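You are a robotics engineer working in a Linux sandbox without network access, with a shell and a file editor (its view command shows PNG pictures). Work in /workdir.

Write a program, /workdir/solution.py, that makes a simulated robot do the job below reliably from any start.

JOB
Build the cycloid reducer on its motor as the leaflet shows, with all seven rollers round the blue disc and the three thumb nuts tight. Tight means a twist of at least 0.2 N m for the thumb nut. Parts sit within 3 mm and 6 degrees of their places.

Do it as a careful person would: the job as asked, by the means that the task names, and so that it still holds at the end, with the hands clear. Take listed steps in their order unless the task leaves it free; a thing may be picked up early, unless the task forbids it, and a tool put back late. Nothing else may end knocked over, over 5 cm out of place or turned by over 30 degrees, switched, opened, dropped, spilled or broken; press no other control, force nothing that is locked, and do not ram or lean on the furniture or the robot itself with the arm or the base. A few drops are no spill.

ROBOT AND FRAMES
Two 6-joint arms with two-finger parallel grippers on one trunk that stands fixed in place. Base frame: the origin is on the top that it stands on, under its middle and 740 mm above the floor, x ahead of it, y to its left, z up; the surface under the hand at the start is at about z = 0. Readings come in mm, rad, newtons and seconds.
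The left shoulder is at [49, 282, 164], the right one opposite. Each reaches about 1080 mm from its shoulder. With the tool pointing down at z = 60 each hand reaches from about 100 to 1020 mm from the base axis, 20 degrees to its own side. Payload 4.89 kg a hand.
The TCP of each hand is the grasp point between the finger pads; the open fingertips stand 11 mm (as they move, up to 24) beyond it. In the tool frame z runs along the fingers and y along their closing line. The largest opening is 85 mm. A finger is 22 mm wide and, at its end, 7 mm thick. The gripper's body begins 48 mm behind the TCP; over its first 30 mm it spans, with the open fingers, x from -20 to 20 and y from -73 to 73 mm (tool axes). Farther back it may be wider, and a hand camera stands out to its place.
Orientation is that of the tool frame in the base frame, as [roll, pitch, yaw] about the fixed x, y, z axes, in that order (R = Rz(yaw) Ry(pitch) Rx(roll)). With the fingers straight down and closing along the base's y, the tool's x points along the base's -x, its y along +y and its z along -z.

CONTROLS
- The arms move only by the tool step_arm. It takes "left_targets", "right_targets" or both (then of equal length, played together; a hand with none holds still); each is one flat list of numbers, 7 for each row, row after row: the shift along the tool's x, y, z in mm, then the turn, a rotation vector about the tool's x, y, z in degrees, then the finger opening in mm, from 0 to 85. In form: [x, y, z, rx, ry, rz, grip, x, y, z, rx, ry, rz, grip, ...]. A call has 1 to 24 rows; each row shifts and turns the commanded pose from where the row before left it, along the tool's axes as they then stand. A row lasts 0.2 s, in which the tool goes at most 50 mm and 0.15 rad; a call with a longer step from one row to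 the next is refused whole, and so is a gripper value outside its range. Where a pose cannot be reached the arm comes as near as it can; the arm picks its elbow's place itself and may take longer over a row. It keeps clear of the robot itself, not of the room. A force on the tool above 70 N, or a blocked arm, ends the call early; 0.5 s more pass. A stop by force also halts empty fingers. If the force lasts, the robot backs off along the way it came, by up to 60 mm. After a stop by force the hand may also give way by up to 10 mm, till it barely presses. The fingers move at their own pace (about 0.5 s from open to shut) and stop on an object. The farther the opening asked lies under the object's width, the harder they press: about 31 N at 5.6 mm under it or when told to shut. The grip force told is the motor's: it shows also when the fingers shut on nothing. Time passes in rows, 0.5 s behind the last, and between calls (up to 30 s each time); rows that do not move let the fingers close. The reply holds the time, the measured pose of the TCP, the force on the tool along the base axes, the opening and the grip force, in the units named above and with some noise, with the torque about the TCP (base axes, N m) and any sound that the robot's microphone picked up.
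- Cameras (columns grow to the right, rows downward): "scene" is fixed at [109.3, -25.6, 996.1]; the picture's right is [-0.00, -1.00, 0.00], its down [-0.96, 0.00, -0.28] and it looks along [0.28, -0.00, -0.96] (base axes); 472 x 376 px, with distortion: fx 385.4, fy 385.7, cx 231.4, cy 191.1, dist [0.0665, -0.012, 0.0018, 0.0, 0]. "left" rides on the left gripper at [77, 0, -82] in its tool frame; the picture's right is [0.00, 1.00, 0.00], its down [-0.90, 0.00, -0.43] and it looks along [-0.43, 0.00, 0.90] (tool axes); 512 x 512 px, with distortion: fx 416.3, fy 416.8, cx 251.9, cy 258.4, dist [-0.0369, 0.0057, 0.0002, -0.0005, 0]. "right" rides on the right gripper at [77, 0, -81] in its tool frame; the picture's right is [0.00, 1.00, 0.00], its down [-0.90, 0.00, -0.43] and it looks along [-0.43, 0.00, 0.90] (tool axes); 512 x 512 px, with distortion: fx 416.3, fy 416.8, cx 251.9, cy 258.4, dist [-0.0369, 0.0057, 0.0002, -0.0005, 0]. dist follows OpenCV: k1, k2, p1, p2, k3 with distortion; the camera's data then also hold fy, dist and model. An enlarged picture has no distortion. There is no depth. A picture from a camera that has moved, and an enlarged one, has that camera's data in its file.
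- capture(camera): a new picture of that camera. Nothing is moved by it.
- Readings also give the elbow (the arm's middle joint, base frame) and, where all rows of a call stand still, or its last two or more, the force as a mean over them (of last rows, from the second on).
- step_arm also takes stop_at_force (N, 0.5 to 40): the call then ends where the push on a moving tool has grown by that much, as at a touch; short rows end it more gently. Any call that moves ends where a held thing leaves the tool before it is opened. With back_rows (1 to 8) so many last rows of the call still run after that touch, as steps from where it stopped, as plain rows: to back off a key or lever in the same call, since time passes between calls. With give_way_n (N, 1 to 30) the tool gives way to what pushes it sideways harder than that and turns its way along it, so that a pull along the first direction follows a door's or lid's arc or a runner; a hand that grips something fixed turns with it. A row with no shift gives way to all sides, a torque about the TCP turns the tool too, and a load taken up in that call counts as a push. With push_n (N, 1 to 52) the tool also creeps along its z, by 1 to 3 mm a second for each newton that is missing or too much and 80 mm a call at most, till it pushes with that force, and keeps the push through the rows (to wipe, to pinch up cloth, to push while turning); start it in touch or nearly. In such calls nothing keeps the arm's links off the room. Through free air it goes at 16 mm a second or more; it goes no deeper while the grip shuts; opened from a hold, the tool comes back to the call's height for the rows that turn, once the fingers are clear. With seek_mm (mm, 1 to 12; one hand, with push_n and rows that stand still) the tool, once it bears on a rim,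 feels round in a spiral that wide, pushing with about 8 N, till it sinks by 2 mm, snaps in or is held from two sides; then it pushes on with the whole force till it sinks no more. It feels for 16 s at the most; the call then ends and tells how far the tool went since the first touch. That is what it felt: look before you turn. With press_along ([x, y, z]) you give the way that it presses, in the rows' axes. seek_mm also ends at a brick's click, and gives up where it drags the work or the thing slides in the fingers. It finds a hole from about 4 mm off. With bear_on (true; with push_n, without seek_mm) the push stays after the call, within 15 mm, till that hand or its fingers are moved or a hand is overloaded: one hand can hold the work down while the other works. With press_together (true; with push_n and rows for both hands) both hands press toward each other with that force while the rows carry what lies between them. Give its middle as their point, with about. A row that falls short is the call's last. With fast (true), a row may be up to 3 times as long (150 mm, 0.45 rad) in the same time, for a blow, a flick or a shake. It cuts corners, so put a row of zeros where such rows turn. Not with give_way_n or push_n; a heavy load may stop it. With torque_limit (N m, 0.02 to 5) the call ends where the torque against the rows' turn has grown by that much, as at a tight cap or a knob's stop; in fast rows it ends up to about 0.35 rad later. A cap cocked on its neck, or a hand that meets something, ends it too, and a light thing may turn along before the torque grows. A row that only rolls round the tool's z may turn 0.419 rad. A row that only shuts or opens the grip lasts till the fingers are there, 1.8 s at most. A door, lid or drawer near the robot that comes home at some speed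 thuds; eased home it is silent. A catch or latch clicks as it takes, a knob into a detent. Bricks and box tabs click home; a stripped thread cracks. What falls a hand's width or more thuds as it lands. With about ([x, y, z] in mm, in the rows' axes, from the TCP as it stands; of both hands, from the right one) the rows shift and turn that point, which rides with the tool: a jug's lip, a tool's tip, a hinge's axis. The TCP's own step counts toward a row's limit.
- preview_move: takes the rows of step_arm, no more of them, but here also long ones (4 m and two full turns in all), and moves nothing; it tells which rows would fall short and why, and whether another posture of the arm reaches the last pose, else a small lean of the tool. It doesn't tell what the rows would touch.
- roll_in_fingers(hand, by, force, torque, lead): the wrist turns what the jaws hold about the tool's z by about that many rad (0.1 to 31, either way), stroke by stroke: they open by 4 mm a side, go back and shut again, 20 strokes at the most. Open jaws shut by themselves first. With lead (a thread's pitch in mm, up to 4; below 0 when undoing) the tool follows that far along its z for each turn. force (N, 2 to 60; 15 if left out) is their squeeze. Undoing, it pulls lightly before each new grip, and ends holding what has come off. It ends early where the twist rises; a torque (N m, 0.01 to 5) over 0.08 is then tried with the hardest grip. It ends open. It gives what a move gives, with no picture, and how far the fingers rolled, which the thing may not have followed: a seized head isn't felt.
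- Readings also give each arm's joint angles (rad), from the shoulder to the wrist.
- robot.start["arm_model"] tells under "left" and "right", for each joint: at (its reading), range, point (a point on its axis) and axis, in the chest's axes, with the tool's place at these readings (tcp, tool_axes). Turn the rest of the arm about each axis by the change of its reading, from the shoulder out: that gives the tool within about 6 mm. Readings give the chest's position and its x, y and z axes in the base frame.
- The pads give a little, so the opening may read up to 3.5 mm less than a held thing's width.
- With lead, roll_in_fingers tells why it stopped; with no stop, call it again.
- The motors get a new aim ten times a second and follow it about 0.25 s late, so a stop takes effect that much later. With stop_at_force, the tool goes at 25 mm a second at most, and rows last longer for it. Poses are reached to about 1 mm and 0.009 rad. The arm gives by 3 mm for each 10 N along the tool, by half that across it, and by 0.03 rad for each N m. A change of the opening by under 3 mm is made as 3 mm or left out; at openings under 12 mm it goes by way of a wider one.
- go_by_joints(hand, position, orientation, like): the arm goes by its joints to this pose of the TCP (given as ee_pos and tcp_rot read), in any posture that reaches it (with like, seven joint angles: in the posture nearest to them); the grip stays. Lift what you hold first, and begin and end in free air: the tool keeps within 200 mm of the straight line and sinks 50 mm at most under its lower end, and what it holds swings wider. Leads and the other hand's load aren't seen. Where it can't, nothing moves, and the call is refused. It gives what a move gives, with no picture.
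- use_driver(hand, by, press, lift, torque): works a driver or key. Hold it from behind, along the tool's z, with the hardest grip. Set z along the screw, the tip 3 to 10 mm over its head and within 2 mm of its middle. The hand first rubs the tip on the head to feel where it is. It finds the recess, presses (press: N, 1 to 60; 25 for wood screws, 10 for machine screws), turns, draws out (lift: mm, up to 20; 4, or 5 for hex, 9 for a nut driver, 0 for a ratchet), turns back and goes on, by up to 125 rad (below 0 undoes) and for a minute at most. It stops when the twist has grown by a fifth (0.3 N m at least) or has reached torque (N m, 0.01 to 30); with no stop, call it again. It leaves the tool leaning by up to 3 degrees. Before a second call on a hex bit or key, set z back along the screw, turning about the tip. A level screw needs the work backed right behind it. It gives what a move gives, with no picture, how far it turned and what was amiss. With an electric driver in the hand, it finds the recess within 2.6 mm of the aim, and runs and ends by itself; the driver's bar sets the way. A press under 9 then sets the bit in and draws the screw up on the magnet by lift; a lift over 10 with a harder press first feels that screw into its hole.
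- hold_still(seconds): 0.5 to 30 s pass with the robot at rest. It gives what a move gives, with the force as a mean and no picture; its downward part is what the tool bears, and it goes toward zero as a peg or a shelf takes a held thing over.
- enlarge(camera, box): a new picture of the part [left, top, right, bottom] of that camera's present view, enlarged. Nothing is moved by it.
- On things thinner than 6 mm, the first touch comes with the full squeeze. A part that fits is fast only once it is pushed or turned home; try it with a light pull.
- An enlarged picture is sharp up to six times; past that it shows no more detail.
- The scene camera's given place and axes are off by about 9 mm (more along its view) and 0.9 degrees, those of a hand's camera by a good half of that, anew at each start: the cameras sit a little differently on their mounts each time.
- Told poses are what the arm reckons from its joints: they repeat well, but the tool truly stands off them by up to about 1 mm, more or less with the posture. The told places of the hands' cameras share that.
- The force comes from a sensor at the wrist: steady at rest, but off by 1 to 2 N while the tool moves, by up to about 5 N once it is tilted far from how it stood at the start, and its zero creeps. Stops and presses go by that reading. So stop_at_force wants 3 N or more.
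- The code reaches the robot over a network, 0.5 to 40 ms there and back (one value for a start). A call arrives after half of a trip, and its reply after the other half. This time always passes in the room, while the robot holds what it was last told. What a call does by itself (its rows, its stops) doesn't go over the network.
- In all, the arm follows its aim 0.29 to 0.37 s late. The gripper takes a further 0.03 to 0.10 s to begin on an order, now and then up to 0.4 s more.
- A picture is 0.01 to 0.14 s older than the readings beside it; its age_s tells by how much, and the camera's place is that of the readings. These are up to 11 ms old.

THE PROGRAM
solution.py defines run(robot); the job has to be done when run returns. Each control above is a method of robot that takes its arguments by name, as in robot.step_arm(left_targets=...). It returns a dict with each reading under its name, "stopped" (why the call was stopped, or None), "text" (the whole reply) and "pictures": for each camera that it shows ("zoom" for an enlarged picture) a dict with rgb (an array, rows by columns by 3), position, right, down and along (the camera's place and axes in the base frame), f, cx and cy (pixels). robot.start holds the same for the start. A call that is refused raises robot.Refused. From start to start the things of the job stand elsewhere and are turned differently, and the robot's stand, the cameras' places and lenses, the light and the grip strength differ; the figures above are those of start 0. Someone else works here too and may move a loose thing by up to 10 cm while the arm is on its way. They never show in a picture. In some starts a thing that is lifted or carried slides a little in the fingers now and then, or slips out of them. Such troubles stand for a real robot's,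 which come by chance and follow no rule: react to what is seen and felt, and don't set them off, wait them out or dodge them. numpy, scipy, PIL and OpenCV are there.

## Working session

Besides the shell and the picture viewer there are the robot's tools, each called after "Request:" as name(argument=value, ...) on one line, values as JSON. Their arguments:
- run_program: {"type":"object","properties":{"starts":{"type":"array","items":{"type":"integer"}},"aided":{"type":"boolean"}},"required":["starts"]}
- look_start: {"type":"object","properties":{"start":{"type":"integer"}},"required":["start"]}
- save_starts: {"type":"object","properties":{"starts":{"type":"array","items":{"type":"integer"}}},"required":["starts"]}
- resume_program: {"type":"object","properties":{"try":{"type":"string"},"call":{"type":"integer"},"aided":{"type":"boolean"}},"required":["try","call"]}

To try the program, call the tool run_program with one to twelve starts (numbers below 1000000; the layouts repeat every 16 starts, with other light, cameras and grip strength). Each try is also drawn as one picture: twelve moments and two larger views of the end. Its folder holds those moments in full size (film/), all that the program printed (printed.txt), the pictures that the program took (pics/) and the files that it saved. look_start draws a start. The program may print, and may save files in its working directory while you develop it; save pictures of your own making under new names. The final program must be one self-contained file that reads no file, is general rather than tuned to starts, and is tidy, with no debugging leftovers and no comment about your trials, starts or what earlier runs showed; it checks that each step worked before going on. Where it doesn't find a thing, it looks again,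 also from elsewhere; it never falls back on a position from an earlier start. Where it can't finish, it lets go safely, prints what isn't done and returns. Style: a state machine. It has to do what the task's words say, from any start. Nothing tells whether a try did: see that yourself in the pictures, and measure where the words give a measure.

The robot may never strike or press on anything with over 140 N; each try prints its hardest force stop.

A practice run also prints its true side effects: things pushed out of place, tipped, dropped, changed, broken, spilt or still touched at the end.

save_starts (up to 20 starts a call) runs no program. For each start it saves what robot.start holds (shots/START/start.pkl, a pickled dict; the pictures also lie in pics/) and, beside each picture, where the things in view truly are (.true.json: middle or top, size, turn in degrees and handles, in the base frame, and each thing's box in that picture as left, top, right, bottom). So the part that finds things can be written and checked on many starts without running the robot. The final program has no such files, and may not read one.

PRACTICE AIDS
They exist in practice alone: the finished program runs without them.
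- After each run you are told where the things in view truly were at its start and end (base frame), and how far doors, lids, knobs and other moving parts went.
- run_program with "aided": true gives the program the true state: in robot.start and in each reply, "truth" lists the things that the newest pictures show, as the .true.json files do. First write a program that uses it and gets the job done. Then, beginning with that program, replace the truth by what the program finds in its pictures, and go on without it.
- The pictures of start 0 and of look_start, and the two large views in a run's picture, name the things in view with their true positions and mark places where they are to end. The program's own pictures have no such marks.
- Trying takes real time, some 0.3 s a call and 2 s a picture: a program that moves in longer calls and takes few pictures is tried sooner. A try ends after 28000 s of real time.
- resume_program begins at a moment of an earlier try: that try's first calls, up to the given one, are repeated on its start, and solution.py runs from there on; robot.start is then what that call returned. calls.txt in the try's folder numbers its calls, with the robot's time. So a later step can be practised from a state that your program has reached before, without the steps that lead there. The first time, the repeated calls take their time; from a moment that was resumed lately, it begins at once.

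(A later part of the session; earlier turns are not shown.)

```bash
cd /workdir && wc -l src/*.py && cat src/a_pose.py src/b_shapes.py
```

```text
   79 src/a_pose.py
  286 src/b_shapes.py
  214 src/c_vision.py
  144 src/d_hand.py
  136 src/e_scene.py
   61 src/f_room.py
  572 src/g_job.py
 1492 total
import re
from collections import Counter
from dataclasses import dataclass, field
from itertools import chain, islice
from typing import Callable

import cv2
import numpy as np
from scipy import ndimage
from scipy.spatial.transform import Rotation


# ---------------------------------------------------------------- poses (4 x 4, mm and degrees)

def pose(position=(0, 0, 0), rotation=np.eye(3)):
    matrix = np.eye(4)
    matrix[:3, :3], matrix[:3, 3] = rotation, position
    return matrix


def turn(x=0.0, y=0.0, z=0.0):
    return pose(rotation=Rotation.from_rotvec([x, y, z], degrees=True).as_matrix())


def shift(x=0.0, y=0.0, z=0.0):
    return pose((x, y, z))


def upright(x, y, z, yaw):
    return shift(x, y, z) @ turn(z=yaw)


def nudge(six):
    return shift(*six[:3]) @ turn(*six[3:6])


def inverse(matrix):
    return np.linalg.inv(matrix)


def apply(matrix, points):
    return np.asarray(points, float) @ matrix[:3, :3].T + matrix[:3, 3]


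def rotvec(matrix):
    return Rotation.from_matrix(matrix[:3, :3]).as_rotvec(degrees=True)


def bearing(vector):
    return np.degrees(np.arctan2(vector[1], vector[0]))


def yaw_of(matrix):
    return bearing(matrix[:, 0])


def wrap(angle, period=360.0):
    return (angle + period / 2) % period - period / 2


def polar(radius, angle, z=0.0):
    return np.array([radius * np.cos(np.radians(angle)), radius * np.sin(np.radians(angle)), z])


def apart(a, b):
    return float(np.hypot(a[0] - b[0], a[1] - b[1]))


DOWN = turn(y=180)
CAMERA_LEAN = 25.4


class Trouble(Exception):
    """A step did not work out."""


def fingertip(opening):
    """How far the fingertips stand beyond the TCP."""
    return np.sqrt(57.15 ** 2 - (opening / 2 - 6.2) ** 2) - 33.1


# ---------------------------------------------------------------- the parts, each in a frame at the middle of its foot

def ring(radius, z, centre=(0, 0, 0), arc=(0, 360), count=None):
    """Points with tangents on a level circle."""
    count = count or int(np.clip(radius * (arc[1] - arc[0]) / 90, 8, 48))
    angles = arc[0] + (arc[1] - arc[0]) * (np.arange(count) + 0.5) / count
    return np.array([[*(polar(radius, angle, z) + centre), *polar(1, angle + 90)] for angle in angles])


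def line(start, end, count):
    start, way = np.array(start, float), np.subtract(end, start)
    return np.array([[*(start + way * (k + 0.5) / count), *way / np.linalg.norm(way)] for k in range(count)])


def moved(matrix, edges):
    return np.hstack([apply(matrix, edges[:, :3]), edges[:, 3:] @ matrix[:3, :3].T])


def around(count, first, *edges):
    return np.vstack([moved(turn(z=first + 360 * k / count), np.vstack(edges)) for k in range(count)])


def trefoil(body, tip, root, z):
    """The outline of a round plate with three arms that end round the posts."""
    foot = polar(body, np.degrees(np.arcsin(root / body)), z)
    way = foot - (POST_CIRCLE, 0, z)
    angle = bearing(way) - np.degrees(np.arccos(tip / np.linalg.norm(way)))
    end = polar(tip, angle, z) + (POST_CIRCLE, 0, 0)
    return around(3, 90, ring(body, z, arc=(bearing(foot) + 3, 117 - bearing(foot)), count=16),
                  ring(tip, z, (POST_CIRCLE, 0, 0), (-angle, angle), 10),
                  line(end, foot, 7), line(foot * (1, -1, 1), end * (1, -1, 1), 7))


def flanks(eye, radius, low, high):
    """The two lines along which a cylinder round the z axis curves out of sight."""
    swing = np.degrees(np.arccos(min(1, radius / np.hypot(*eye[:2]))))
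    return [line(polar(radius, angle, low), polar(radius, angle, high), int((high - low) / 2))
            for angle in (bearing(eye) + swing, bearing(eye) - swing)]


class Shape:
    """The edges by which a thing is known.

    circles: on its top and round its axis, alike at any yaw; marks: other edges of its top, which repeat
    with the period; walls: the upper edges of sides of that depth, which show only as the thing's outline;
    barrel: radius and heights of its round side; hint: edges to look for first, if not the circles.
    """

    def __init__(self, level, circles=(), marks=(), period=None, walls=(), depth=0.0, barrel=None, hint=()):
        self.level, self.period, self.depth, self.barrel = level, period, depth, barrel
        self.top, self.walls, self.hint = (np.vstack([np.zeros((0, 6)), *edges])
                                           for edges in ([*circles, *marks], walls, hint or circles))
        self.extent = np.hypot(*np.vstack([self.top, self.walls])[:, :2].T).max()
        self.idle = [] if period else [5]   # the turn that changes nothing, among three shifts and three turns

    def seen_from(self, eye):
        facing = (np.cross(self.walls[:, 3:], (0, 0, 1)) * (eye - self.walls[:, :3])).sum(1) > 0
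        edges = [self.walls - np.outer(facing, (0, 0, self.depth, 0, 0, 0)), self.top]
        if self.barrel and np.hypot(*eye[:2]) > 0.25 * np.linalg.norm(eye):
            edges += flanks(eye, *self.barrel)
        return np.vstack(edges)

    def edges(self, place, picture):
        """Those that the picture should show of the thing at that place."""
        edges = self.seen_from(picture.eye(place))
        return edges[picture.shows(apply(place, edges[:, :3]))]

    def turns(self, place, pace=1.0):
        """The place at all yaws that differ, the rim going that many mm from one to the next."""
        count = int(np.radians(self.period or 0) * self.extent / pace) + 1
        return [place @ turn(z=(self.period or 0) * k / count) for k in range(count)]

    def hints(self, place, picture):
        """Places and edges with which to comb a picture."""
        if len(self.hint):
            return [(place, self.hint)]
        return [(each, self.seen_from(picture.eye(each))) for each in self.turns(place, 3 * picture.scale(place[:3, 3]))]


class Lying(Shape):
    """Drums on one axis, resting on their side; each has a radius, the radius of its faces and two end heights.

    The axis runs along x and dips by the slope; its point at the middle height lies at the level over the origin.
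    """

    def __init__(self, level, middle, *drums, slope=0):
        self.drums, self.standing = drums, shift(z=level) @ turn(y=90 + slope) @ shift(z=-middle)
        super().__init__(level, marks=[self.seen_from((0, 0, 1000))], period=360 if drums[1:] else 180)
        self.idle = [3]

    def seen_from(self, eye):
        eye = apply(inverse(self.standing), eye)
        half = 180 if abs(eye[2]) > 0.5 * np.linalg.norm(eye) else 70
        arc, edges = (bearing(eye) - half, bearing(eye) + half), []
        for radius, face, low, high in self.drums:
            edges += [ring(face, z, arc=arc, count=half // 7) for z in (low, high)]
            edges += flanks(eye, radius, low + 1, high - 1)
        edges = np.vstack(edges)
        rays = edges[:, :3] + (eye - edges[:, :3]) * np.arange(1, 40)[:, None, None] / np.linalg.norm(eye)
        x, y, z = rays.T
        hidden = [(np.hypot(x, y) < radius - 0.5) & (np.abs(z - (low + high) / 2) < (high - low) / 2 - radius + face)
                  for radius, face, low, high in self.drums]
        return moved(self.standing, edges[~np.any(hidden, axis=(0, 2))])


BASE, UNDERSIDE, PLATE, POST_TOP, STUD_TOP = 11.0, 44.0, 58.0, 78.0, 92.5     # heights on the housing
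ECCENTRIC, ROLLER_CIRCLE, POST_CIRCLE, POST_ANGLES = 2.5, 33.0, 60.0, (90, 210, 330)

HOUSING = Shape(PLATE, marks=[around(7, 0, ring(6.17, PLATE, (ROLLER_CIRCLE, 0, 0), count=20))], period=360 / 7)
OUTLINE = Shape(PLATE, period=120, walls=[trefoil(45, 11, 15.2, PLATE)], depth=PLATE - UNDERSIDE)
SHAFT = Shape(76, marks=[ring(3, 76, arc=(-125, 125), count=24), line((-1.92, 2.1, 76), (-1.92, -2.1, 76), 10)],
              period=360)
STUD = Shape(8.5, [ring(2, 8.5, count=24)])


def hue(colour):
    """How red and how blue a colour is, each against its green."""
    colour = np.moveaxis(colour, -1, 0)
    return np.array([colour[0] - colour[1], colour[2] - colour[1]]) / (colour.sum(0) + 1)


def is_orange(colour):
    red, blue = hue(colour)
    return (red > 0.08) & (blue < -0.1)


def is_brass(colour, beside):
    red, blue = hue(colour)
    return -0.03 < red < 0.2 and blue < (-0.01 if colour.max() > 235 else -0.05)


def is_red(colour, beside):
    red, blue = hue(colour)
    return red > 0.02 and blue > -0.09


def is_blue(colour, beside):
    return hue(colour)[1] > 0.07


def is_grey(colour, beside):
    return np.abs(hue(colour)).max() < 0.07


def is_steel(colour, beside):
    return is_grey(colour, beside) and colour.sum() > 0.9 * beside.sum()


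def is_black(colour, beside):
    return np.abs(hue(colour)).max() < 0.08 and colour.sum() < 0.7 * beside.sum()


def solid(radius, top, middle=(0, 0), half=(0, 0), yaw=0, bottom=-np.inf):
    """An upright prism over all that lies within the radius of a rectangle."""
    return (*middle[:2], yaw, *half, radius, bottom, top)


@dataclass(eq=False)
class Grip:
    """A way to hold a part: the tool is tilted about the fingers' closing line and moved aside across it."""

    width: float
    hold: float     # the fingertips' height over the part's foot
    yaw: float
    tilt: float = 0
    aside: float = 0
    cost: float = 0
    foot: np.ndarray = field(default_factory=pose)  # what it can be set down on, in the part's frame

    @property
    def tool(self):
        """The tool's pose in the part's frame."""
        height = max(self.hold, 2 + abs((11 * np.sign(self.tilt) - self.aside) * np.sin(np.radians(self.tilt))))
        return (upright(0, 0, height, self.yaw) @ turn(y=self.tilt) @ shift(x=-self.aside)
                @ DOWN @ shift(z=-fingertip(self.width - 2)))


def standing_grips(width, hold, first=0, step=15):
    """Grips from straight above, and tilted ones for a part that stands close to something."""
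    return [Grip(width, hold, yaw, side * tilt, side * aside, cost)
            for tilt, aside, cost in ((0, 0, 0), (15, 7, 9), (30, 7, 11), (45, 7, 13), (20, -6, 15))
            for side in ((1, -1) if tilt else (1,)) for yaw in range(first, 360, step)]


def turning_grips(width, hold, aside, foot, sides):
    """Steep grips from which a quarter turn about the closing line brings the point that is to be the foot down."""
    return [Grip(width, hold, side + yaw, tilt, aside * np.sign(tilt), foot=turn(z=side) @ shift(*foot) @ turn(y=90))
            for side in sides for yaw, tilt in ((0, 55), (180, -35))]


@dataclass(eq=False)
class Kind:
    name: str
    count: int
    shape: Shape
    looks: Callable     # tests the colour of its top against the colour beside it
    swatch: float       # the radius at which the top has that colour
    radius: float
    height: float
    grips: list = ()
    solids: list = ()   # the room that it takes, if that is no plain cylinder
    stands_as: "Kind" = None


def lying(kind, looks, reach, shape):
    """The kind on its side, with its foot that far from where it is gripped.

    Some grips stand it up; the others only get it to a spot with more room.
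    """
    width, hold, sides = kind.grips[0].width, shape.level - 4, range(0, 360, 180 if shape.period == 180 else 360)
    grips = turning_grips(width, hold, max(0, 13 - shape.level), (-reach, 0, shape.level), sides)
    grips += [Grip(width, hold, yaw, 0, aside, cost=12) for yaw in (0, 180) for aside in (0, 7, -7)]
    if kind.height < 40:
        grips += [Grip(kind.height, hold, yaw, tilt, aside, cost=14 + abs(tilt) / 5)
                  for yaw in (90, 270) for tilt in (0, 20, -20, 40, -40) for aside in (0, 7, -7)]
        grips += [Grip(width, hold, yaw, 20 * side, side * (2 - kind.height / 2), cost=20)
                  for yaw in (0, 180) for side in (1, -1)]
    room = solid(1, 2 * kind.radius, (kind.height / 2 - reach, 0), (kind.height / 2 - 1, kind.radius - 1))
    return Kind(kind.name, 0, shape, looks, 3, kind.radius, 2 * kind.radius, grips, [room], kind)


CAM = Kind("eccentric cam", 1, Shape(
    12, [ring(7.25, 12, count=32)],
    [ring(3.3, 12, (-ECCENTRIC, 0, 0), (-130, 130), 20), line((-4.8, 2, 12), (-4.8, -2, 12), 8)], 360,
    walls=[ring(7.25, 12, count=24)], depth=11.8), is_brass, 6.2, 7.25, 12, standing_grips(14.5, 2.5))
CAM_BEARING = Kind("cam bearing", 1, Shape(
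    12, [ring(radius, z, count=32) for radius, z in ((8.15, 12), (8.9, 11.85), (10.22, 11.75), (11.2, 12))]),
    is_red, 9.5, 12, 12, standing_grips(24, 2.5))
DISC = Kind("blue disc", 1, Shape(
    10, [ring(12.23, 10, count=32)], [around(6, 30, ring(4.8, 10, (20, 0, 0), count=14))], 60),
    is_blue, 13.7, 29, 10, standing_grips(52.4, 2.5, 30, 60))
ROLLER = Kind("roller", 7, Shape(
    30, [ring(4.82, 30, count=40)], barrel=(6, 1, 29), hint=[ring(5.05, 30, count=40)]),
    is_steel, 3, 6, 30, standing_grips(12, 22))
FLANGE = Kind("output flange", 1, Shape(
    40, [ring(10.96, 40, count=40)], [around(6, 0, ring(1.55, 40, (7.5, 0, 0), count=10))], 60),
    is_steel, 4, 25, 40, standing_grips(24.2, 22), [solid(25, 15), solid(12.1, 40)])
COVER = Kind("cover", 1, Shape(
    6, period=120, walls=[trefoil(41.9, 10.95, 15.9, 6)], depth=6, hint=[ring(42, 4)]),
    is_black, 34, 43, 16, standing_grips(45, 8),
    [solid(43, 6), solid(23, 16), *(solid(14, 6, polar(52, angle), (7, 0), angle) for angle in POST_ANGLES)])
OUTPUT_BEARING = Kind("output bearing", 1, Shape(
    12, [ring(radius, z, count=32) for radius, z in ((13.15, 12), (13.96, 11.85), (16.7, 11.7), (17.68, 12))]),
    is_red, 15.2, 18.5, 12, standing_grips(37, 5))
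NUT = Kind("thumb nut", 3, Shape(
    14, [ring(12.33, 14, count=40), ring(3.75, 14, count=24)]), is_brass, 10, 13, 14, standing_grips(26, 5))
HOLDER = Kind("roller holder", 1, Shape(
    14, marks=[around(2, 0, line((63, -31, 14), (63, 31, 14), 14), line((61, 33, 14), (-61, 33, 14), 24))], period=180),
    is_steel, 4, 71, 14, solids=[solid(1, 14, half=(62, 32))])

LARGEST_FIRST = HOLDER, COVER, DISC, FLANGE, OUTPUT_BEARING, NUT, CAM_BEARING, CAM, ROLLER
FALLEN = (
    lying(CAM, is_brass, 6, Lying(7.25, 6, (7.25, 7.25, 0, 12))),
    lying(CAM_BEARING, is_grey, 6, Lying(12, 6, (12, 11.2, 0, 12))),
    lying(ROLLER, is_grey, 15, Lying(6, 15, (6, 4.82, 0, 30))),
    lying(FLANGE, is_grey, 42, Lying(12.6, 36, (25, 24.8, 10, 15), (12.1, 10.96, 12, 40), slope=27)),
    lying(OUTPUT_BEARING, is_grey, 6, Lying(18.5, 6, (18.5, 17.68, 0, 12))),
    lying(NUT, is_brass, 9.5, Lying(13, 9.5, (13, 12.33, 5, 14), (7.5, 7.1, 0, 9))),
    Kind(NUT.name, 0, Shape(14, [ring(12.33, 9, count=32), ring(7.1, 14, count=24), ring(3.94, 14, count=16)]),
         is_brass, 5.5, 13, 14,
         turning_grips(26, 2, 9, (-13, 0, 4.5), range(0, 360, 30))
         + [Grip(26, 2.5, yaw, cost=12) for yaw in range(0, 360, 30)], stands_as=NUT))


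def postures(kind):
    return [kind] + [fallen for fallen in FALLEN if fallen.stands_as is kind]


@dataclass(eq=False)
class Part:
    kind: Kind
    place: np.ndarray

    @property
    def spot(self):
        return self.place[:3, 3]

    def solids(self):
        return placed(self.place, self.kind.solids or [solid(self.kind.radius, self.kind.height)])


def placed(place, solids):
    return [(*apply(place, (x, y, 0))[:2], yaw + yaw_of(place), *size, place[2, 3] + bottom, place[2, 3] + top)
            for x, y, yaw, *size, bottom, top in solids]
```

```bash
cd /workdir && cat src/c_vision.py
```

```text
# ---------------------------------------------------------------- pictures

class Picture:
    """An enlarged picture that knows where it was taken from."""

    def __init__(self, data, source):
        self.rgb, self.source = data["rgb"].astype(np.float32), source
        self.tool, self.opening = source.measured, source.width
        self.focal, self.middle = data["f"], np.array([data["cx"], data["cy"]])
        self.size = np.array(self.rgb.shape[1::-1])

    @property
    def camera(self):
        return self.tool @ self.source.mount

    def eye(self, frame):
        """The camera's position in that frame."""
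        return apply(inverse(frame), self.camera[:3, 3])

    def project(self, points):
        camera = self.camera
        local = (np.asarray(points, float) - camera[:3, 3]) @ camera[:3, :3]
        return local[..., :2] / np.maximum(local[..., 2:], 1.0) * self.focal + self.middle

    def shows(self, points):
        """Which of the points lie in the picture and not behind a finger."""
        pixels = self.project(points)
        inside = ((pixels >= 3) & (pixels <= self.size - 4)).all(-1)
        if self.opening is None:
            return inside
        eye, local = self.eye(self.tool), apply(inverse(self.tool), points)
        ray = local - eye
        enters, leaves = ((eye[0] - x) / np.maximum(-ray[..., 0], 1e-3) for x in (13, -13))
        last = np.minimum(np.minimum(leaves, 1), (fingertip(self.opening) + 2 - eye[2]) / np.maximum(ray[..., 2], 1e-3))
        hidden = (last >= enters) & (np.abs(eye[1] + last * ray[..., 1]) > self.opening / 2 - 0.5)
        return inside & ~hidden

    def onto(self, plane, points):
        """Where the rays through the points meet the xy plane of that frame, in that frame."""
        eye, local = self.eye(plane), apply(inverse(plane), points)
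        return eye[:2] + (local[..., :2] - eye[:2]) * eye[2] / (eye[2] - local[..., 2:])

    def sample(self, pixels):
        pixels = pixels.astype(np.float32)
        return cv2.remap(self.rgb, pixels[..., 0], pixels[..., 1], cv2.INTER_CUBIC, borderMode=cv2.BORDER_REPLICATE)

    def colour(self, points):
        """The typical colour at the points."""
        return np.median(self.sample(self.project(points)[None])[0], axis=0)

    def scale(self, point):
        """Millimetres per pixel at a point."""
        return apply(inverse(self.camera), point)[2] / self.focal

    def flat(self, plane, half, step):
        """A square of the plane as from straight above, and which of its pixels are seen."""
        def points(pixels):
            return apply(plane, np.concatenate([(pixels - half) * step, 0 * pixels[..., :1]], -1))

        size, corners = (2 * half + 1,) * 2, half + 10.0 * np.array([(-1, -1), (1, -1), (1, 1), (-1, 1)])
        mapping = cv2.getPerspectiveTransform(self.project(points(corners)).astype(np.float32),
                                              corners.astype(np.float32))
        steps = np.linspace(0, 2 * half, min(half, 120))
        seen = self.shows(points(np.stack(np.meshgrid(steps, steps), -1))).astype(np.float32)
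        return (cv2.warpPerspective(self.rgb, mapping, size, borderMode=cv2.BORDER_REPLICATE),
                cv2.resize(seen, size))

    def point_at(self, pixel, z):
        """The point at that height that the pixel shows."""
        ray = self.camera[:3, :3] @ [*(pixel - self.middle) / self.focal, 1]
        return self.camera[:3, 3] + ray * (z - self.camera[2, 3]) / ray[2]


# ---------------------------------------------------------------- finding shapes

CHANNELS = np.array([[0.33, 0.33, 0.33], [1.0, -1.0, 0.0], [0.0, -1.0, 1.0]], np.float32)


def grain(image):
    """The direction of the edges at each pixel as a doubled angle, weak where there is none."""
    smooth = cv2.GaussianBlur(np.log(np.maximum(image, 0) + 12) @ CHANNELS.T, (0, 0), 0.8)
    gx, gy = (cv2.Sobel(smooth, cv2.CV_32F, dx, 1 - dx, scale=1 / 8) for dx in (1, 0))
    xx, yy, xy = (gx * gx).sum(-1), (gy * gy).sum(-1), (gx * gy).sum(-1)
    return np.stack([yy - xx, -2 * xy], -1) / (xx + yy + 0.015 ** 2)[..., None]


class Search:
    """Slides edges over the middle of a plane in a picture."""

    def __init__(self, picture, plane, radius, step):
        self.picture, self.plane, self.step = picture, plane, step
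        self.half = int(radius / step) + 1
        image, seen = picture.flat(plane, self.half, step)
        self.field = grain(image) * seen[..., None]

    def matches(self, place, edges, least):
        """The best places, with their scores, for edges that are moved along the plane from the given place."""
        edges = moved(place, edges)
        start, end = (self.picture.onto(self.plane, edges[:, :3] + 0.1 * k * edges[:, 3:]) for k in (0, 1))
        doubled = 2 * np.arctan2(*(end - start).T[::-1])
        cells = np.rint(start / self.step).astype(int)
        corner = cells.min(0)
        if np.ptp(start, axis=0).max() > (2 * self.half - 2) * self.step:
            return []
        stencil = np.zeros((*(cells.max(0) - corner + 1)[::-1], 2), np.float32)
        np.add.at(stencil, tuple((cells - corner).T[::-1]), np.stack([np.cos(doubled), np.sin(doubled)], 1))
        scores = cv2.matchTemplate(self.field, stencil, cv2.TM_CCORR) / max(len(edges), 20)
        tops = np.argwhere((scores >= least) & (scores == cv2.dilate(scores, np.ones((7, 7)))))
        height = apply(inverse(self.plane), edges[:, :3].mean(0))[2]
        axes = self.plane[:3, :2] * self.step * (1 - height / self.picture.eye(self.plane)[2])
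        return [(scores[tuple(top)], shift(*axes @ (top[::-1] - corner - self.half)) @ place)
                for top in sorted(tops, key=lambda top: -scores[tuple(top)])[:40]]


class Trace:
    """The edges that a picture shows next to those of a shape at a given place."""

    def __init__(self, picture, shape, place, reach):
        self.picture, edges = picture, shape.edges(place, picture)
        self.points, self.scale = edges[:, :3], picture.scale(apply(place, (0, 0, shape.level)))
        self.noise = max(0.08, 0.4 * self.scale)
        self.leeway = 2.5 + 0.008 * min(shape.extent, 25) / self.noise
        if len(edges) < 12:
            raise Trouble("the thing is out of sight")
        pixels, ahead = (picture.project(apply(place, self.points + 0.1 * k * edges[:, 3:])) for k in (0, 1))
        along = (ahead - pixels) / np.linalg.norm(ahead - pixels, axis=1, keepdims=True)
        self.across = along[:, ::-1] * (1, -1)
        span = max(reach / self.scale, 1.5)
        steps = np.arange(-int(2 * span) - 6, int(2 * span) + 7) / 2
        strip = pixels[:, None] + steps[:, None] * self.across[:, None]
        profile = np.mean([picture.sample(strip + k * along[:, None]) for k in (-2, -1, 0, 1, 2)], axis=0)
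        slope = ndimage.gaussian_filter1d(profile @ CHANNELS.T, 2.0, axis=1, order=1)
        slope = np.linalg.norm(slope, axis=2) / (profile.mean((1, 2))[:, None] + 12)
        crest = np.zeros_like(slope)
        crest[:, 1:-1] = slope[:, 1:-1] * (slope[:, 1:-1] >= np.maximum(slope[:, :-2], slope[:, 2:]))
        best = np.clip(np.argmax(np.sqrt(crest) * np.maximum(1 - (steps / (1.3 * span)) ** 2, 0), 1), 1, len(steps) - 2)
        before, top, after = (slope[np.arange(len(best)), best + k] for k in (-1, 0, 1))
        offset = steps[best] + np.clip(0.25 * (before - after) / (before - 2 * top + after - 1e-9), -0.5, 0.5)
        self.found = pixels + offset[:, None] * self.across
        self.weight = top ** 2 / (top ** 2 + 0.006 ** 2)

    def misfit(self, place):
        """How far the shape's edges lie from the found ones, in units of their noise."""
        gaps = ((self.picture.project(apply(place, self.points)) - self.found) * self.across).sum(1)
        return gaps * self.scale / self.noise

    def support(self, place):
        return float(np.mean(self.weight * (np.abs(self.misfit(place)) < self.leeway)))


def settle(misfit, weight, spread, start, slack=1.0):
    """Robust least squares for numbers that are expected to lie within the spread of zero."""
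    values, spread = np.array(start, float), np.array(spread, float)
    for _ in range(4):
        gaps = misfit(values)
        slopes = np.stack([(misfit(values + 1e-3 * unit) - gaps) / 1e-3 for unit in np.eye(len(values))], 1)
        trust = 0.25 * weight / (1 + (gaps / slack) ** 2)
        normal = slopes.T @ (trust[:, None] * slopes) + np.diag(spread ** -2)
        values -= np.linalg.solve(normal, slopes.T @ (trust * gaps) + values / spread ** 2)
    return values


def fit(pictures, shape, guess, spread, reaches=(1.0, 0.5, 0.3)):
    """Refines a guess; gives the place and the share of the shape's edges that the pictures bear out."""
    top, values, spread = guess @ shift(z=shape.level), np.zeros(6), np.array(spread, float)
    spread[shape.idle] = 0.01

    def place(six):
        return top @ nudge(six) @ shift(z=-shape.level)

    for reach in reaches:
        traces = [Trace(picture, shape, place(values), reach) for picture in pictures]
        values = settle(lambda six: np.concatenate([trace.misfit(place(six)) for trace in traces]),
                        np.concatenate([trace.weight for trace in traces]), spread, values, 1 + 3 * reach)
    return place(values), float(np.mean([trace.support(place(values)) for trace in traces]))


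STANDING, ANYHOW = (5, 5, 0.01, 0.01, 0.01, 10), (5, 5, 5, 10, 10, 10)


def locate(picture, shape, guesses, radius, spread=STANDING):
    """The best fit of a shape within about the radius of any of the guesses, and its support."""
    plane = guesses[0] @ shift(z=shape.level)
    step = max(picture.scale(plane[:3, 3]), shape.extent / 90, 0.25)
    extent = np.abs(picture.onto(plane, apply(guesses[0], shape.edges(guesses[0], picture)[:, :3]))).max(initial=0)
    search = Search(picture, plane, np.clip(extent, shape.extent, shape.extent + 60) + radius + 3, step)
    matches = []
    for guess in guesses:
        edges = shape.edges(guess, picture)
        if len(edges) >= 12:
            matches += [(score, place) for score, place in search.matches(guess, edges, 0.15)
                        if np.linalg.norm((place - guess)[:3, 3]) < radius][:2]
    best = guesses[0], 0.0
    for _, place in sorted(matches, key=lambda match: -match[0])[:3]:
        try:
            best = max(best, fit([picture], shape, place, spread), key=lambda result: result[1])
        except Trouble:
            continue
    return best


def triangulate(shape, sights):
    """The fit in space of a shape to (picture, place) pairs from different sides."""
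    eyes = [picture.camera[:3, 3] for picture, _ in sights]
    tops = [apply(place, (0, 0, shape.level)) for _, place in sights]
    across = [np.eye(3) - np.outer(top - eye, top - eye) / np.sum((top - eye) ** 2) for eye, top in zip(eyes, tops)]
    top = np.linalg.lstsq(sum(across), sum(matrix @ eye for matrix, eye in zip(across, eyes)), rcond=None)[0]
    try:
        return fit([picture for picture, _ in sights], shape, shift(*top - tops[0]) @ sights[0][1], ANYHOW,
                   (1.5, 1.0, 0.5, 0.3))
    except Trouble:
        return sights[0][1], 0.0
```

```bash
cd /workdir && cat src/d_hand.py src/f_room.py
```

```text
# ---------------------------------------------------------------- cameras and hands

class Camera:
    """A camera; its pose is the measured one of what carries it, times its mount."""

    measured, width = np.eye(4), None

    def __init__(self, robot, name):
        self.robot, self.name, self.lens = robot, name, robot.start["pictures"][name]
        self.size = np.array(self.lens["rgb"].shape[1::-1])
        axes = Rotation.from_matrix(np.column_stack([self.lens[axis] for axis in ("right", "down", "along")]))
        self.mount = inverse(self.measured) @ pose(self.lens["position"], axes.as_matrix())

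    def enlarge(self, middle, share):
        """A picture of that share of the view's width and height round a pixel."""
        half = self.size * np.clip(share, 1 / 6, 1) / 2
        middle = np.clip(middle, half, self.size - half)
        box = [int(round(edge)) for edge in (*(middle - half), *(middle + half))]
        return Picture(self.robot.enlarge(camera=self.name, box=box)["pictures"]["zoom"], self)

    def look(self, point, radius):
        """A picture of what lies within the radius of the point."""
        local, focal = apply(inverse(self.measured @ self.mount), point), self.lens["f"]
        return self.enlarge(focal * local[:2] / local[2] + (self.lens["cx"], self.lens["cy"]),
                            2.1 * focal * radius * np.linalg.norm(local) / local[2] ** 2 / self.size.min())

    def look_around(self):
        """The whole view, then its four quarters."""
        return [self.enlarge(self.size / 2, 1)] + [self.enlarge(self.size * (u, v), 0.56)
                                                   for v in (0, 1) for u in (0, 1)]


class Hand(Camera):
    """One arm with its gripper and camera."""

    WRIST_OFFSET, WRIST_LINK, WRIST_LENGTH, ROLL_RANGE = 133.5, 100.0, 242.0, 172.0

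    def __init__(self, robot, name):
        self.reading = robot.start
        super().__init__(robot, name)
        self.side = 1 if name == "left" else -1
        self.base = np.array(robot.start["arm_model"][name]["point"][0][:2])
        self.aim, self.opening, self.parked = self.measured, 85.0, False
        self.housing = None     # the housing's place as this arm reckons it

    @property
    def measured(self):
        rotation = Rotation.from_euler("xyz", self.reading[self.name + "_tcp_rot"]).as_matrix()
        return pose(self.reading[self.name + "_ee_pos"], rotation)

    @property
    def width(self):
        return self.reading[self.name + "_grip_width"]

    def wrist(self, tool):
        """The way from the arm's base to its wrist, seen from above, when the tool is at this pose."""
        return apply(tool, (0, 0, -self.WRIST_LENGTH))[:2] - self.base

    def heading(self, tool):
        """The direction of the arm's plane."""
        way = self.wrist(tool)
        return bearing(way) + self.side * np.degrees(np.arcsin(min(1, self.WRIST_OFFSET / np.hypot(*way))))

    def roll(self, tool):
        """The last joint's share of the tool's yaw."""
        return wrap(bearing(tool[:, 1]) - 90 - self.heading(tool))

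    def suits(self, tool):
        """Whether the last joint has travel to spare at this pose, and the forearm's end stays high."""
        link = np.cross(polar(1, self.heading(tool) + 90), tool[:3, 2])
        height = apply(tool, (0, 0, -self.WRIST_LENGTH))[2] + self.WRIST_LINK * link[2] / np.linalg.norm(link)
        return abs(self.roll(tool)) < self.ROLL_RANGE - 10 and height > 145

    def path(self, poses, step, swing):
        """Close poses from the commanded one through the given ones, turning as the wrist's range allows."""
        path = [self.aim]
        for goal in poses:
            start = path[-1]
            spin = self.roll(goal) - self.roll(start) + wrap(self.heading(goal) - self.heading(start))
            tilt = rotvec(inverse(start) @ turn(z=-spin) @ goal)
            way = goal[:3, 3] - start[:3, 3]
            count = int(np.ceil(max(1, np.linalg.norm(way) / step, (abs(spin) + np.linalg.norm(tilt)) / swing)))
            path += [pose(start[:3, 3] + way * part, (turn(z=spin * part) @ start @ turn(*tilt * part))[:3, :3])
                     for part in np.arange(1, count + 1) / count]
        return path

    def targets(self, path):
        changes = [inverse(here) @ there for here, there in zip(path, path[1:])]
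        return {self.name + "_targets": [float(value) for change in changes
                                         for value in (*change[:3, 3], *rotvec(change), self.opening)]}

    def can_go(self, *poses):
        if any(abs(self.roll(goal)) > self.ROLL_RANGE for goal in poses):
            return False
        try:
            return "fall short" not in self.robot.preview_move(**self.targets(self.path(poses, 1000, 90)))["text"]
        except self.robot.Refused:
            return False

    def is_at(self, tool):
        error = inverse(tool) @ self.measured
        return np.linalg.norm(error[:3, 3]) < 2.5 and np.linalg.norm(rotvec(error)) < 2

    def note(self, reply, aim=None):
        """Takes in a reply; the commanded pose is kept only where the tool has followed it."""
        self.reading = reply
        if aim is not None and self.is_at(aim):
            error = inverse(aim) @ self.measured
            self.aim = aim @ nudge(0.15 * np.concatenate([error[:3, 3], rotvec(error)]))
        else:
            self.aim = self.measured

    def play(self, poses, **options):
        """One call through close poses, with a rest at the last; tells whether it ran to its end."""
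        reply = self.robot.step_arm(**self.targets(self.path([*poses, poses[-1]], 49, 8.5)), **options)
        whole = not reply["stopped"] and "out of reach" not in reply["text"]
        self.note(reply, poses[-1] if whole else None)
        return whole

    def go(self, *poses, step=40.0, **options):
        """Moves through the poses; tells whether the tool got to the last one."""
        path = self.path(poses, step, 8)[1:]
        if not all(self.play(path[first:first + 21], **options) for first in range(0, len(path), 21)):
            return False
        return self.is_at(path[-1]) or self.play(path[-1:], **options) and self.is_at(path[-1])

    def rise(self, height, step=40.0):
        if self.aim[2, 3] < height:
            self.go(shift(z=height - self.aim[2, 3]) @ self.aim, step=step)

    def grip(self, opening):
        self.opening = float(np.clip(opening, 0, 85))
        self.play([self.aim] * 2)

    def seek(self, width):
        """Presses down and feels round for the hole."""
        self.note(self.robot.step_arm(**self.targets([self.aim] * 3), push_n=10, seek_mm=width))

    def view_pose(self, point, distance, yaw, lean=CAMERA_LEAN):
        """The tool's pose from which the camera sees the point, leaning that much from straight down."""
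        tool = upright(*point, yaw) @ turn(y=CAMERA_LEAN - lean) @ DOWN
        return tool @ shift(*-apply(self.mount, (0, 0, distance)))


# ---------------------------------------------------------------- room for the gripper

def block(x, y, z, spacing):
    """Points through a box, given by its spans."""
    axes = [np.linspace(low, high, int((high - low) / spacing) + 2) for low, high in (x, y, z)]
    return np.stack(np.meshgrid(*axes), -1).reshape(-1, 3)


def gripper(opening):
    """Points that fill the fingers, the body, the camera and the wrist, in the tool's frame."""
    tip, half = fingertip(opening), opening / 2
    side = np.vstack([block((-11, 11), (half, half + 7.5), (tip - 20, tip), 4),
                      block((-11, 11), (half, half + 13), (tip - 38, tip - 20), 7),
                      block((-20, 20), (half, half + 32), (-48, tip - 38), 10),
                      block((-20, 20), (5, 73), (-100, -48), 14)])
    wrist = np.vstack([ring(radius, z, count=radius // 2)[:, :3]
                       for radius, heights in ((44, range(-190, -77, 14)), (72, range(-302, -189, 14)))
                       for z in heights])
    return np.vstack([side, side * (1, -1, 1), block((40, 105), (-28, 28), (-130, -68), 16), wrist])


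def gaps_aside(points, solids):
    """How far each point lies from each solid, seen from above."""
    x, y, yaw, half_x, half_y, radius = np.array(solids).T[:6]
    local = (points[:, :1] - x + 1j * (points[:, 1:2] - y)) * np.exp(-1j * np.radians(yaw))
    return np.hypot(np.maximum(np.abs(local.real) - half_x, 0), np.maximum(np.abs(local.imag) - half_y, 0)) - radius


def is_taken(spot, parts):
    """Whether one of the parts rests on that spot."""
    return any(abs(part.spot[2] - spot[2]) < 4 and gaps_aside(spot[None], part.solids()).min() < 3 for part in parts)


HOUSING_SOLIDS = ([solid(1, BASE, half=(59, 59)), solid(40, UNDERSIDE), solid(45, PLATE, bottom=UNDERSIDE), solid(3, 76)]
                  + [solid(14, PLATE, polar(50, angle), (8, 0), angle, UNDERSIDE) for angle in POST_ANGLES]
                  + [solid(8, STUD_TOP, polar(POST_CIRCLE, angle), bottom=PLATE) for angle in POST_ANGLES])
MAST_SOLIDS = [solid(55, 40), solid(8, 108, half=(62, 19)), solid(20, 1000)]


class Room:
    """What stands on the table, as far as it is known."""

    def __init__(self, solids, leaflet):
        self.solids, self.leaflet = np.array(solids), leaflet

    def gap(self, points, most=15.0):
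        """How near the points come to anything. What they only pass over or under counts as far."""
        heights = points[:, 2:]
        near = self.solids[self.solids[:, -1] + 0.7 > heights.min()]
        passed = (heights > near[:, -1] + 0.7) | (heights < near[:, -2] - 2)
        gaps = [most if heights.min() > 0.7 else 0, np.where(passed, most, gaps_aside(points, near)).min()]
        if self.leaflet is not None:
            x, y, z = apply(inverse(self.leaflet), points).T
            gaps.append(np.max([np.abs(y) - LEAFLET_HALF, (z / LEAFLET_SLOPE - x) * 0.87, z - LEAFLET_HEIGHT,
                                x - LEAFLET_DEPTH], axis=0).min() - 6)
        return min(gaps)

    def gap_along(self, tools, points):
        return min(self.gap(apply(tool, points)) for tool in tools)
```

```bash
cd /workdir && cat src/e_scene.py
```

```text
# ---------------------------------------------------------------- reading the table

def find_housing(pictures):
    """The housing's place, but for whole sevenths of a turn; None if no picture shows it."""
    best = None, 0.8
    for picture in pictures:
        depth = ndimage.distance_transform_edt(ndimage.binary_fill_holes(is_orange(picture.rgb)))
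        middle = picture.point_at(np.unravel_index(depth.argmax(), depth.shape)[::-1], PLATE)
        if 28 < depth.max() * picture.scale(middle) < 60:
            guesses = [guess for z in (0, -16, 16) for guess in HOUSING.turns(shift(middle[0], middle[1], z))]
            best = max(best, locate(picture, HOUSING, guesses, 30, (5, 5, 10, 0.5, 0.5, 5)), key=lambda hit: hit[1])
    return best[0]


def calibrate(hand, sights):
    """Sets how the camera sits on the hand, and the housing's place, from (picture, place) pairs of the housing."""
    traces = [Trace(picture, HOUSING, place, 0.5) for picture, place in sights]
    mount, rough = hand.mount, upright(*sights[0][1][:2, 3], 0, yaw_of(sights[0][1]))

    def misfit(values):
        hand.mount = mount @ nudge(values)
        hand.housing = rough @ upright(values[6], values[7], 0, values[8])
        return np.concatenate([trace.misfit(hand.housing) for trace in traces])

    values = np.zeros(9)
    for slack in (1000, 3):
        values = settle(misfit, np.concatenate([trace.weight for trace in traces]),
                        (8, 8, 15, 1, 1, 1, 30, 30, 5), values, slack)
    return np.median(np.abs(misfit(values)))


def with_posts(housing, picture):
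    """The housing turned by the sevenths that bring its three arms to where they are."""
    return max((housing @ turn(z=360 * k / 7) for k in range(7)),
               key=lambda place: Trace(picture, OUTLINE, place, 1).support(place))


LEAFLET_HALF, LEAFLET_DEPTH, LEAFLET_HEIGHT, LEAFLET_SLOPE = 210.0, 193.0, 265.0, np.tan(np.radians(60))


def find_leaflet(pictures):
    """The middle of the leaflet's lower edge, with x pointing to its back; None if it does not show."""
    def lightest(places, edges):
        places, inward = np.array(places), np.cross((0, 0, 2.5), edges[:, 3:])
        sides = [np.einsum("kij,nj->kni", places[:, :3, :3], edges[:, :3] + way) + places[:, None, :3, 3]
                 for way in (inward, -inward)]
        steps = 0
        for picture in pictures:
            inside, outside = (np.log(np.abs(picture.sample(picture.project(side))[..., 0]) + 12) for side in sides)
            steps += np.mean(np.tanh(8 * (inside - outside)) * picture.shows(sides[0]), axis=1)
        return places[np.argmax(steps)], np.max(steps)

    front, score = lightest([upright(x, 0, 0, yaw) for x in range(380, 700, 2) for yaw in np.arange(-20, 20.1, 0.5)],
                            line((0, 250, 3), (0, -250, 3), 50))
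    back = 120 / LEAFLET_SLOPE
    sides = np.vstack([line((back, LEAFLET_HALF, 120), (0, LEAFLET_HALF, 3), 20),
                       line((0, -LEAFLET_HALF, 3), (back, -LEAFLET_HALF, 120), 20)])
    return lightest([front @ shift(y=y) for y in range(-350, 351)], sides)[0] if score > 0.5 else None


def looks_right(picture, kind, place):
    top, beside = (picture.colour(apply(place, ring(radius, kind.shape.level)[:, :3]))
                   for radius in (kind.swatch, kind.radius + 4))
    return kind.looks(top, beside)


@dataclass(eq=False)
class Sighting:
    score: float
    place: np.ndarray
    picture: Picture


def sightings(pictures, kinds, floor):
    """For each kind, where the pictures may show one resting at that height."""
    found = {kind: [] for kind in kinds}
    for picture in pictures:
        middle = picture.point_at(picture.size / 2, floor)
        scale = picture.scale(middle)
        search = Search(picture, shift(*middle), 0.55 * scale * picture.size.max(), scale)
        for kind in kinds:
            if kind.radius / 90 < scale < kind.radius / 6:
                found[kind] += [Sighting(score, place, picture)
                                for start, edges in kind.shape.hints(shift(*middle), picture)
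                                for score, place in search.matches(start, edges, 0.4)
                                if looks_right(picture, kind, place)]
    return found


def agreeing(sights):
    """Groups the sightings by place; groups that show well from several viewpoints come first."""
    groups = []
    for sight in sorted(sights, key=lambda sight: -sight.score):
        near = [group for group in groups if apart(group[0].place[:3, 3], sight.place[:3, 3]) < 6]
        if near:
            near[0].append(sight)
        else:
            groups.append([sight])

    def merit(group):
        best = {sight.picture.tool.tobytes(): sight.score for sight in reversed(group)}
        return sum((score - 0.3) ** 2 for score in best.values())

    return sorted(groups, key=merit, reverse=True)


def find_parts(pictures, wanted, is_vacant, floor=0.0):
    """The things that the pictures show at vacant places; wanted tells how many of each kind."""
    parts = []
    for kind, sights in sightings(pictures, wanted, floor).items():
        groups = [group for group in agreeing(sights) if is_vacant(Part(kind, group[0].place))]
        for group in groups[:20 + 3 * kind.count]:
            spot = np.mean([sight.place[:3, 3] for sight in group], axis=0)
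            if sum(part.kind is kind for part in parts) < wanted[kind] and not is_taken(spot, parts):
                for sight in group[:3]:
                    place, support = locate(sight.picture, kind.shape, kind.shape.turns(sight.place), 3)
                    if support > 0.58:
                        parts.append(Part(kind, upright(*spot, yaw_of(place))))
                        break
    return parts


def bare_spots(pictures):
    """Spots within easy reach where the pictures show nothing but the table."""
    spots = np.array([(x, y, 0) for x in range(210, 511, 25) for y in range(-325, 326, 25)])
    patches = spots[:, None] + np.vstack([ring(radius, 0, count=radius)[:, :3] for radius in range(4, 41, 4)])
    votes = 0
    for picture in pictures:
        colours = picture.sample(picture.project(patches))
        unlike = np.abs(np.log((np.abs(colours) + 12) / (np.median(colours, axis=1, keepdims=True) + 12)))
        table = np.median(colours, axis=(0, 1))
        plain = (np.quantile(unlike.max(2), 0.99, axis=1) < 0.2) & picture.shows(patches).all(1)
        votes += plain & (np.abs(np.log((colours.mean(1) + 12) / (table + 12))).max(1) < 0.3)
    return spots[votes >= 2]
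```

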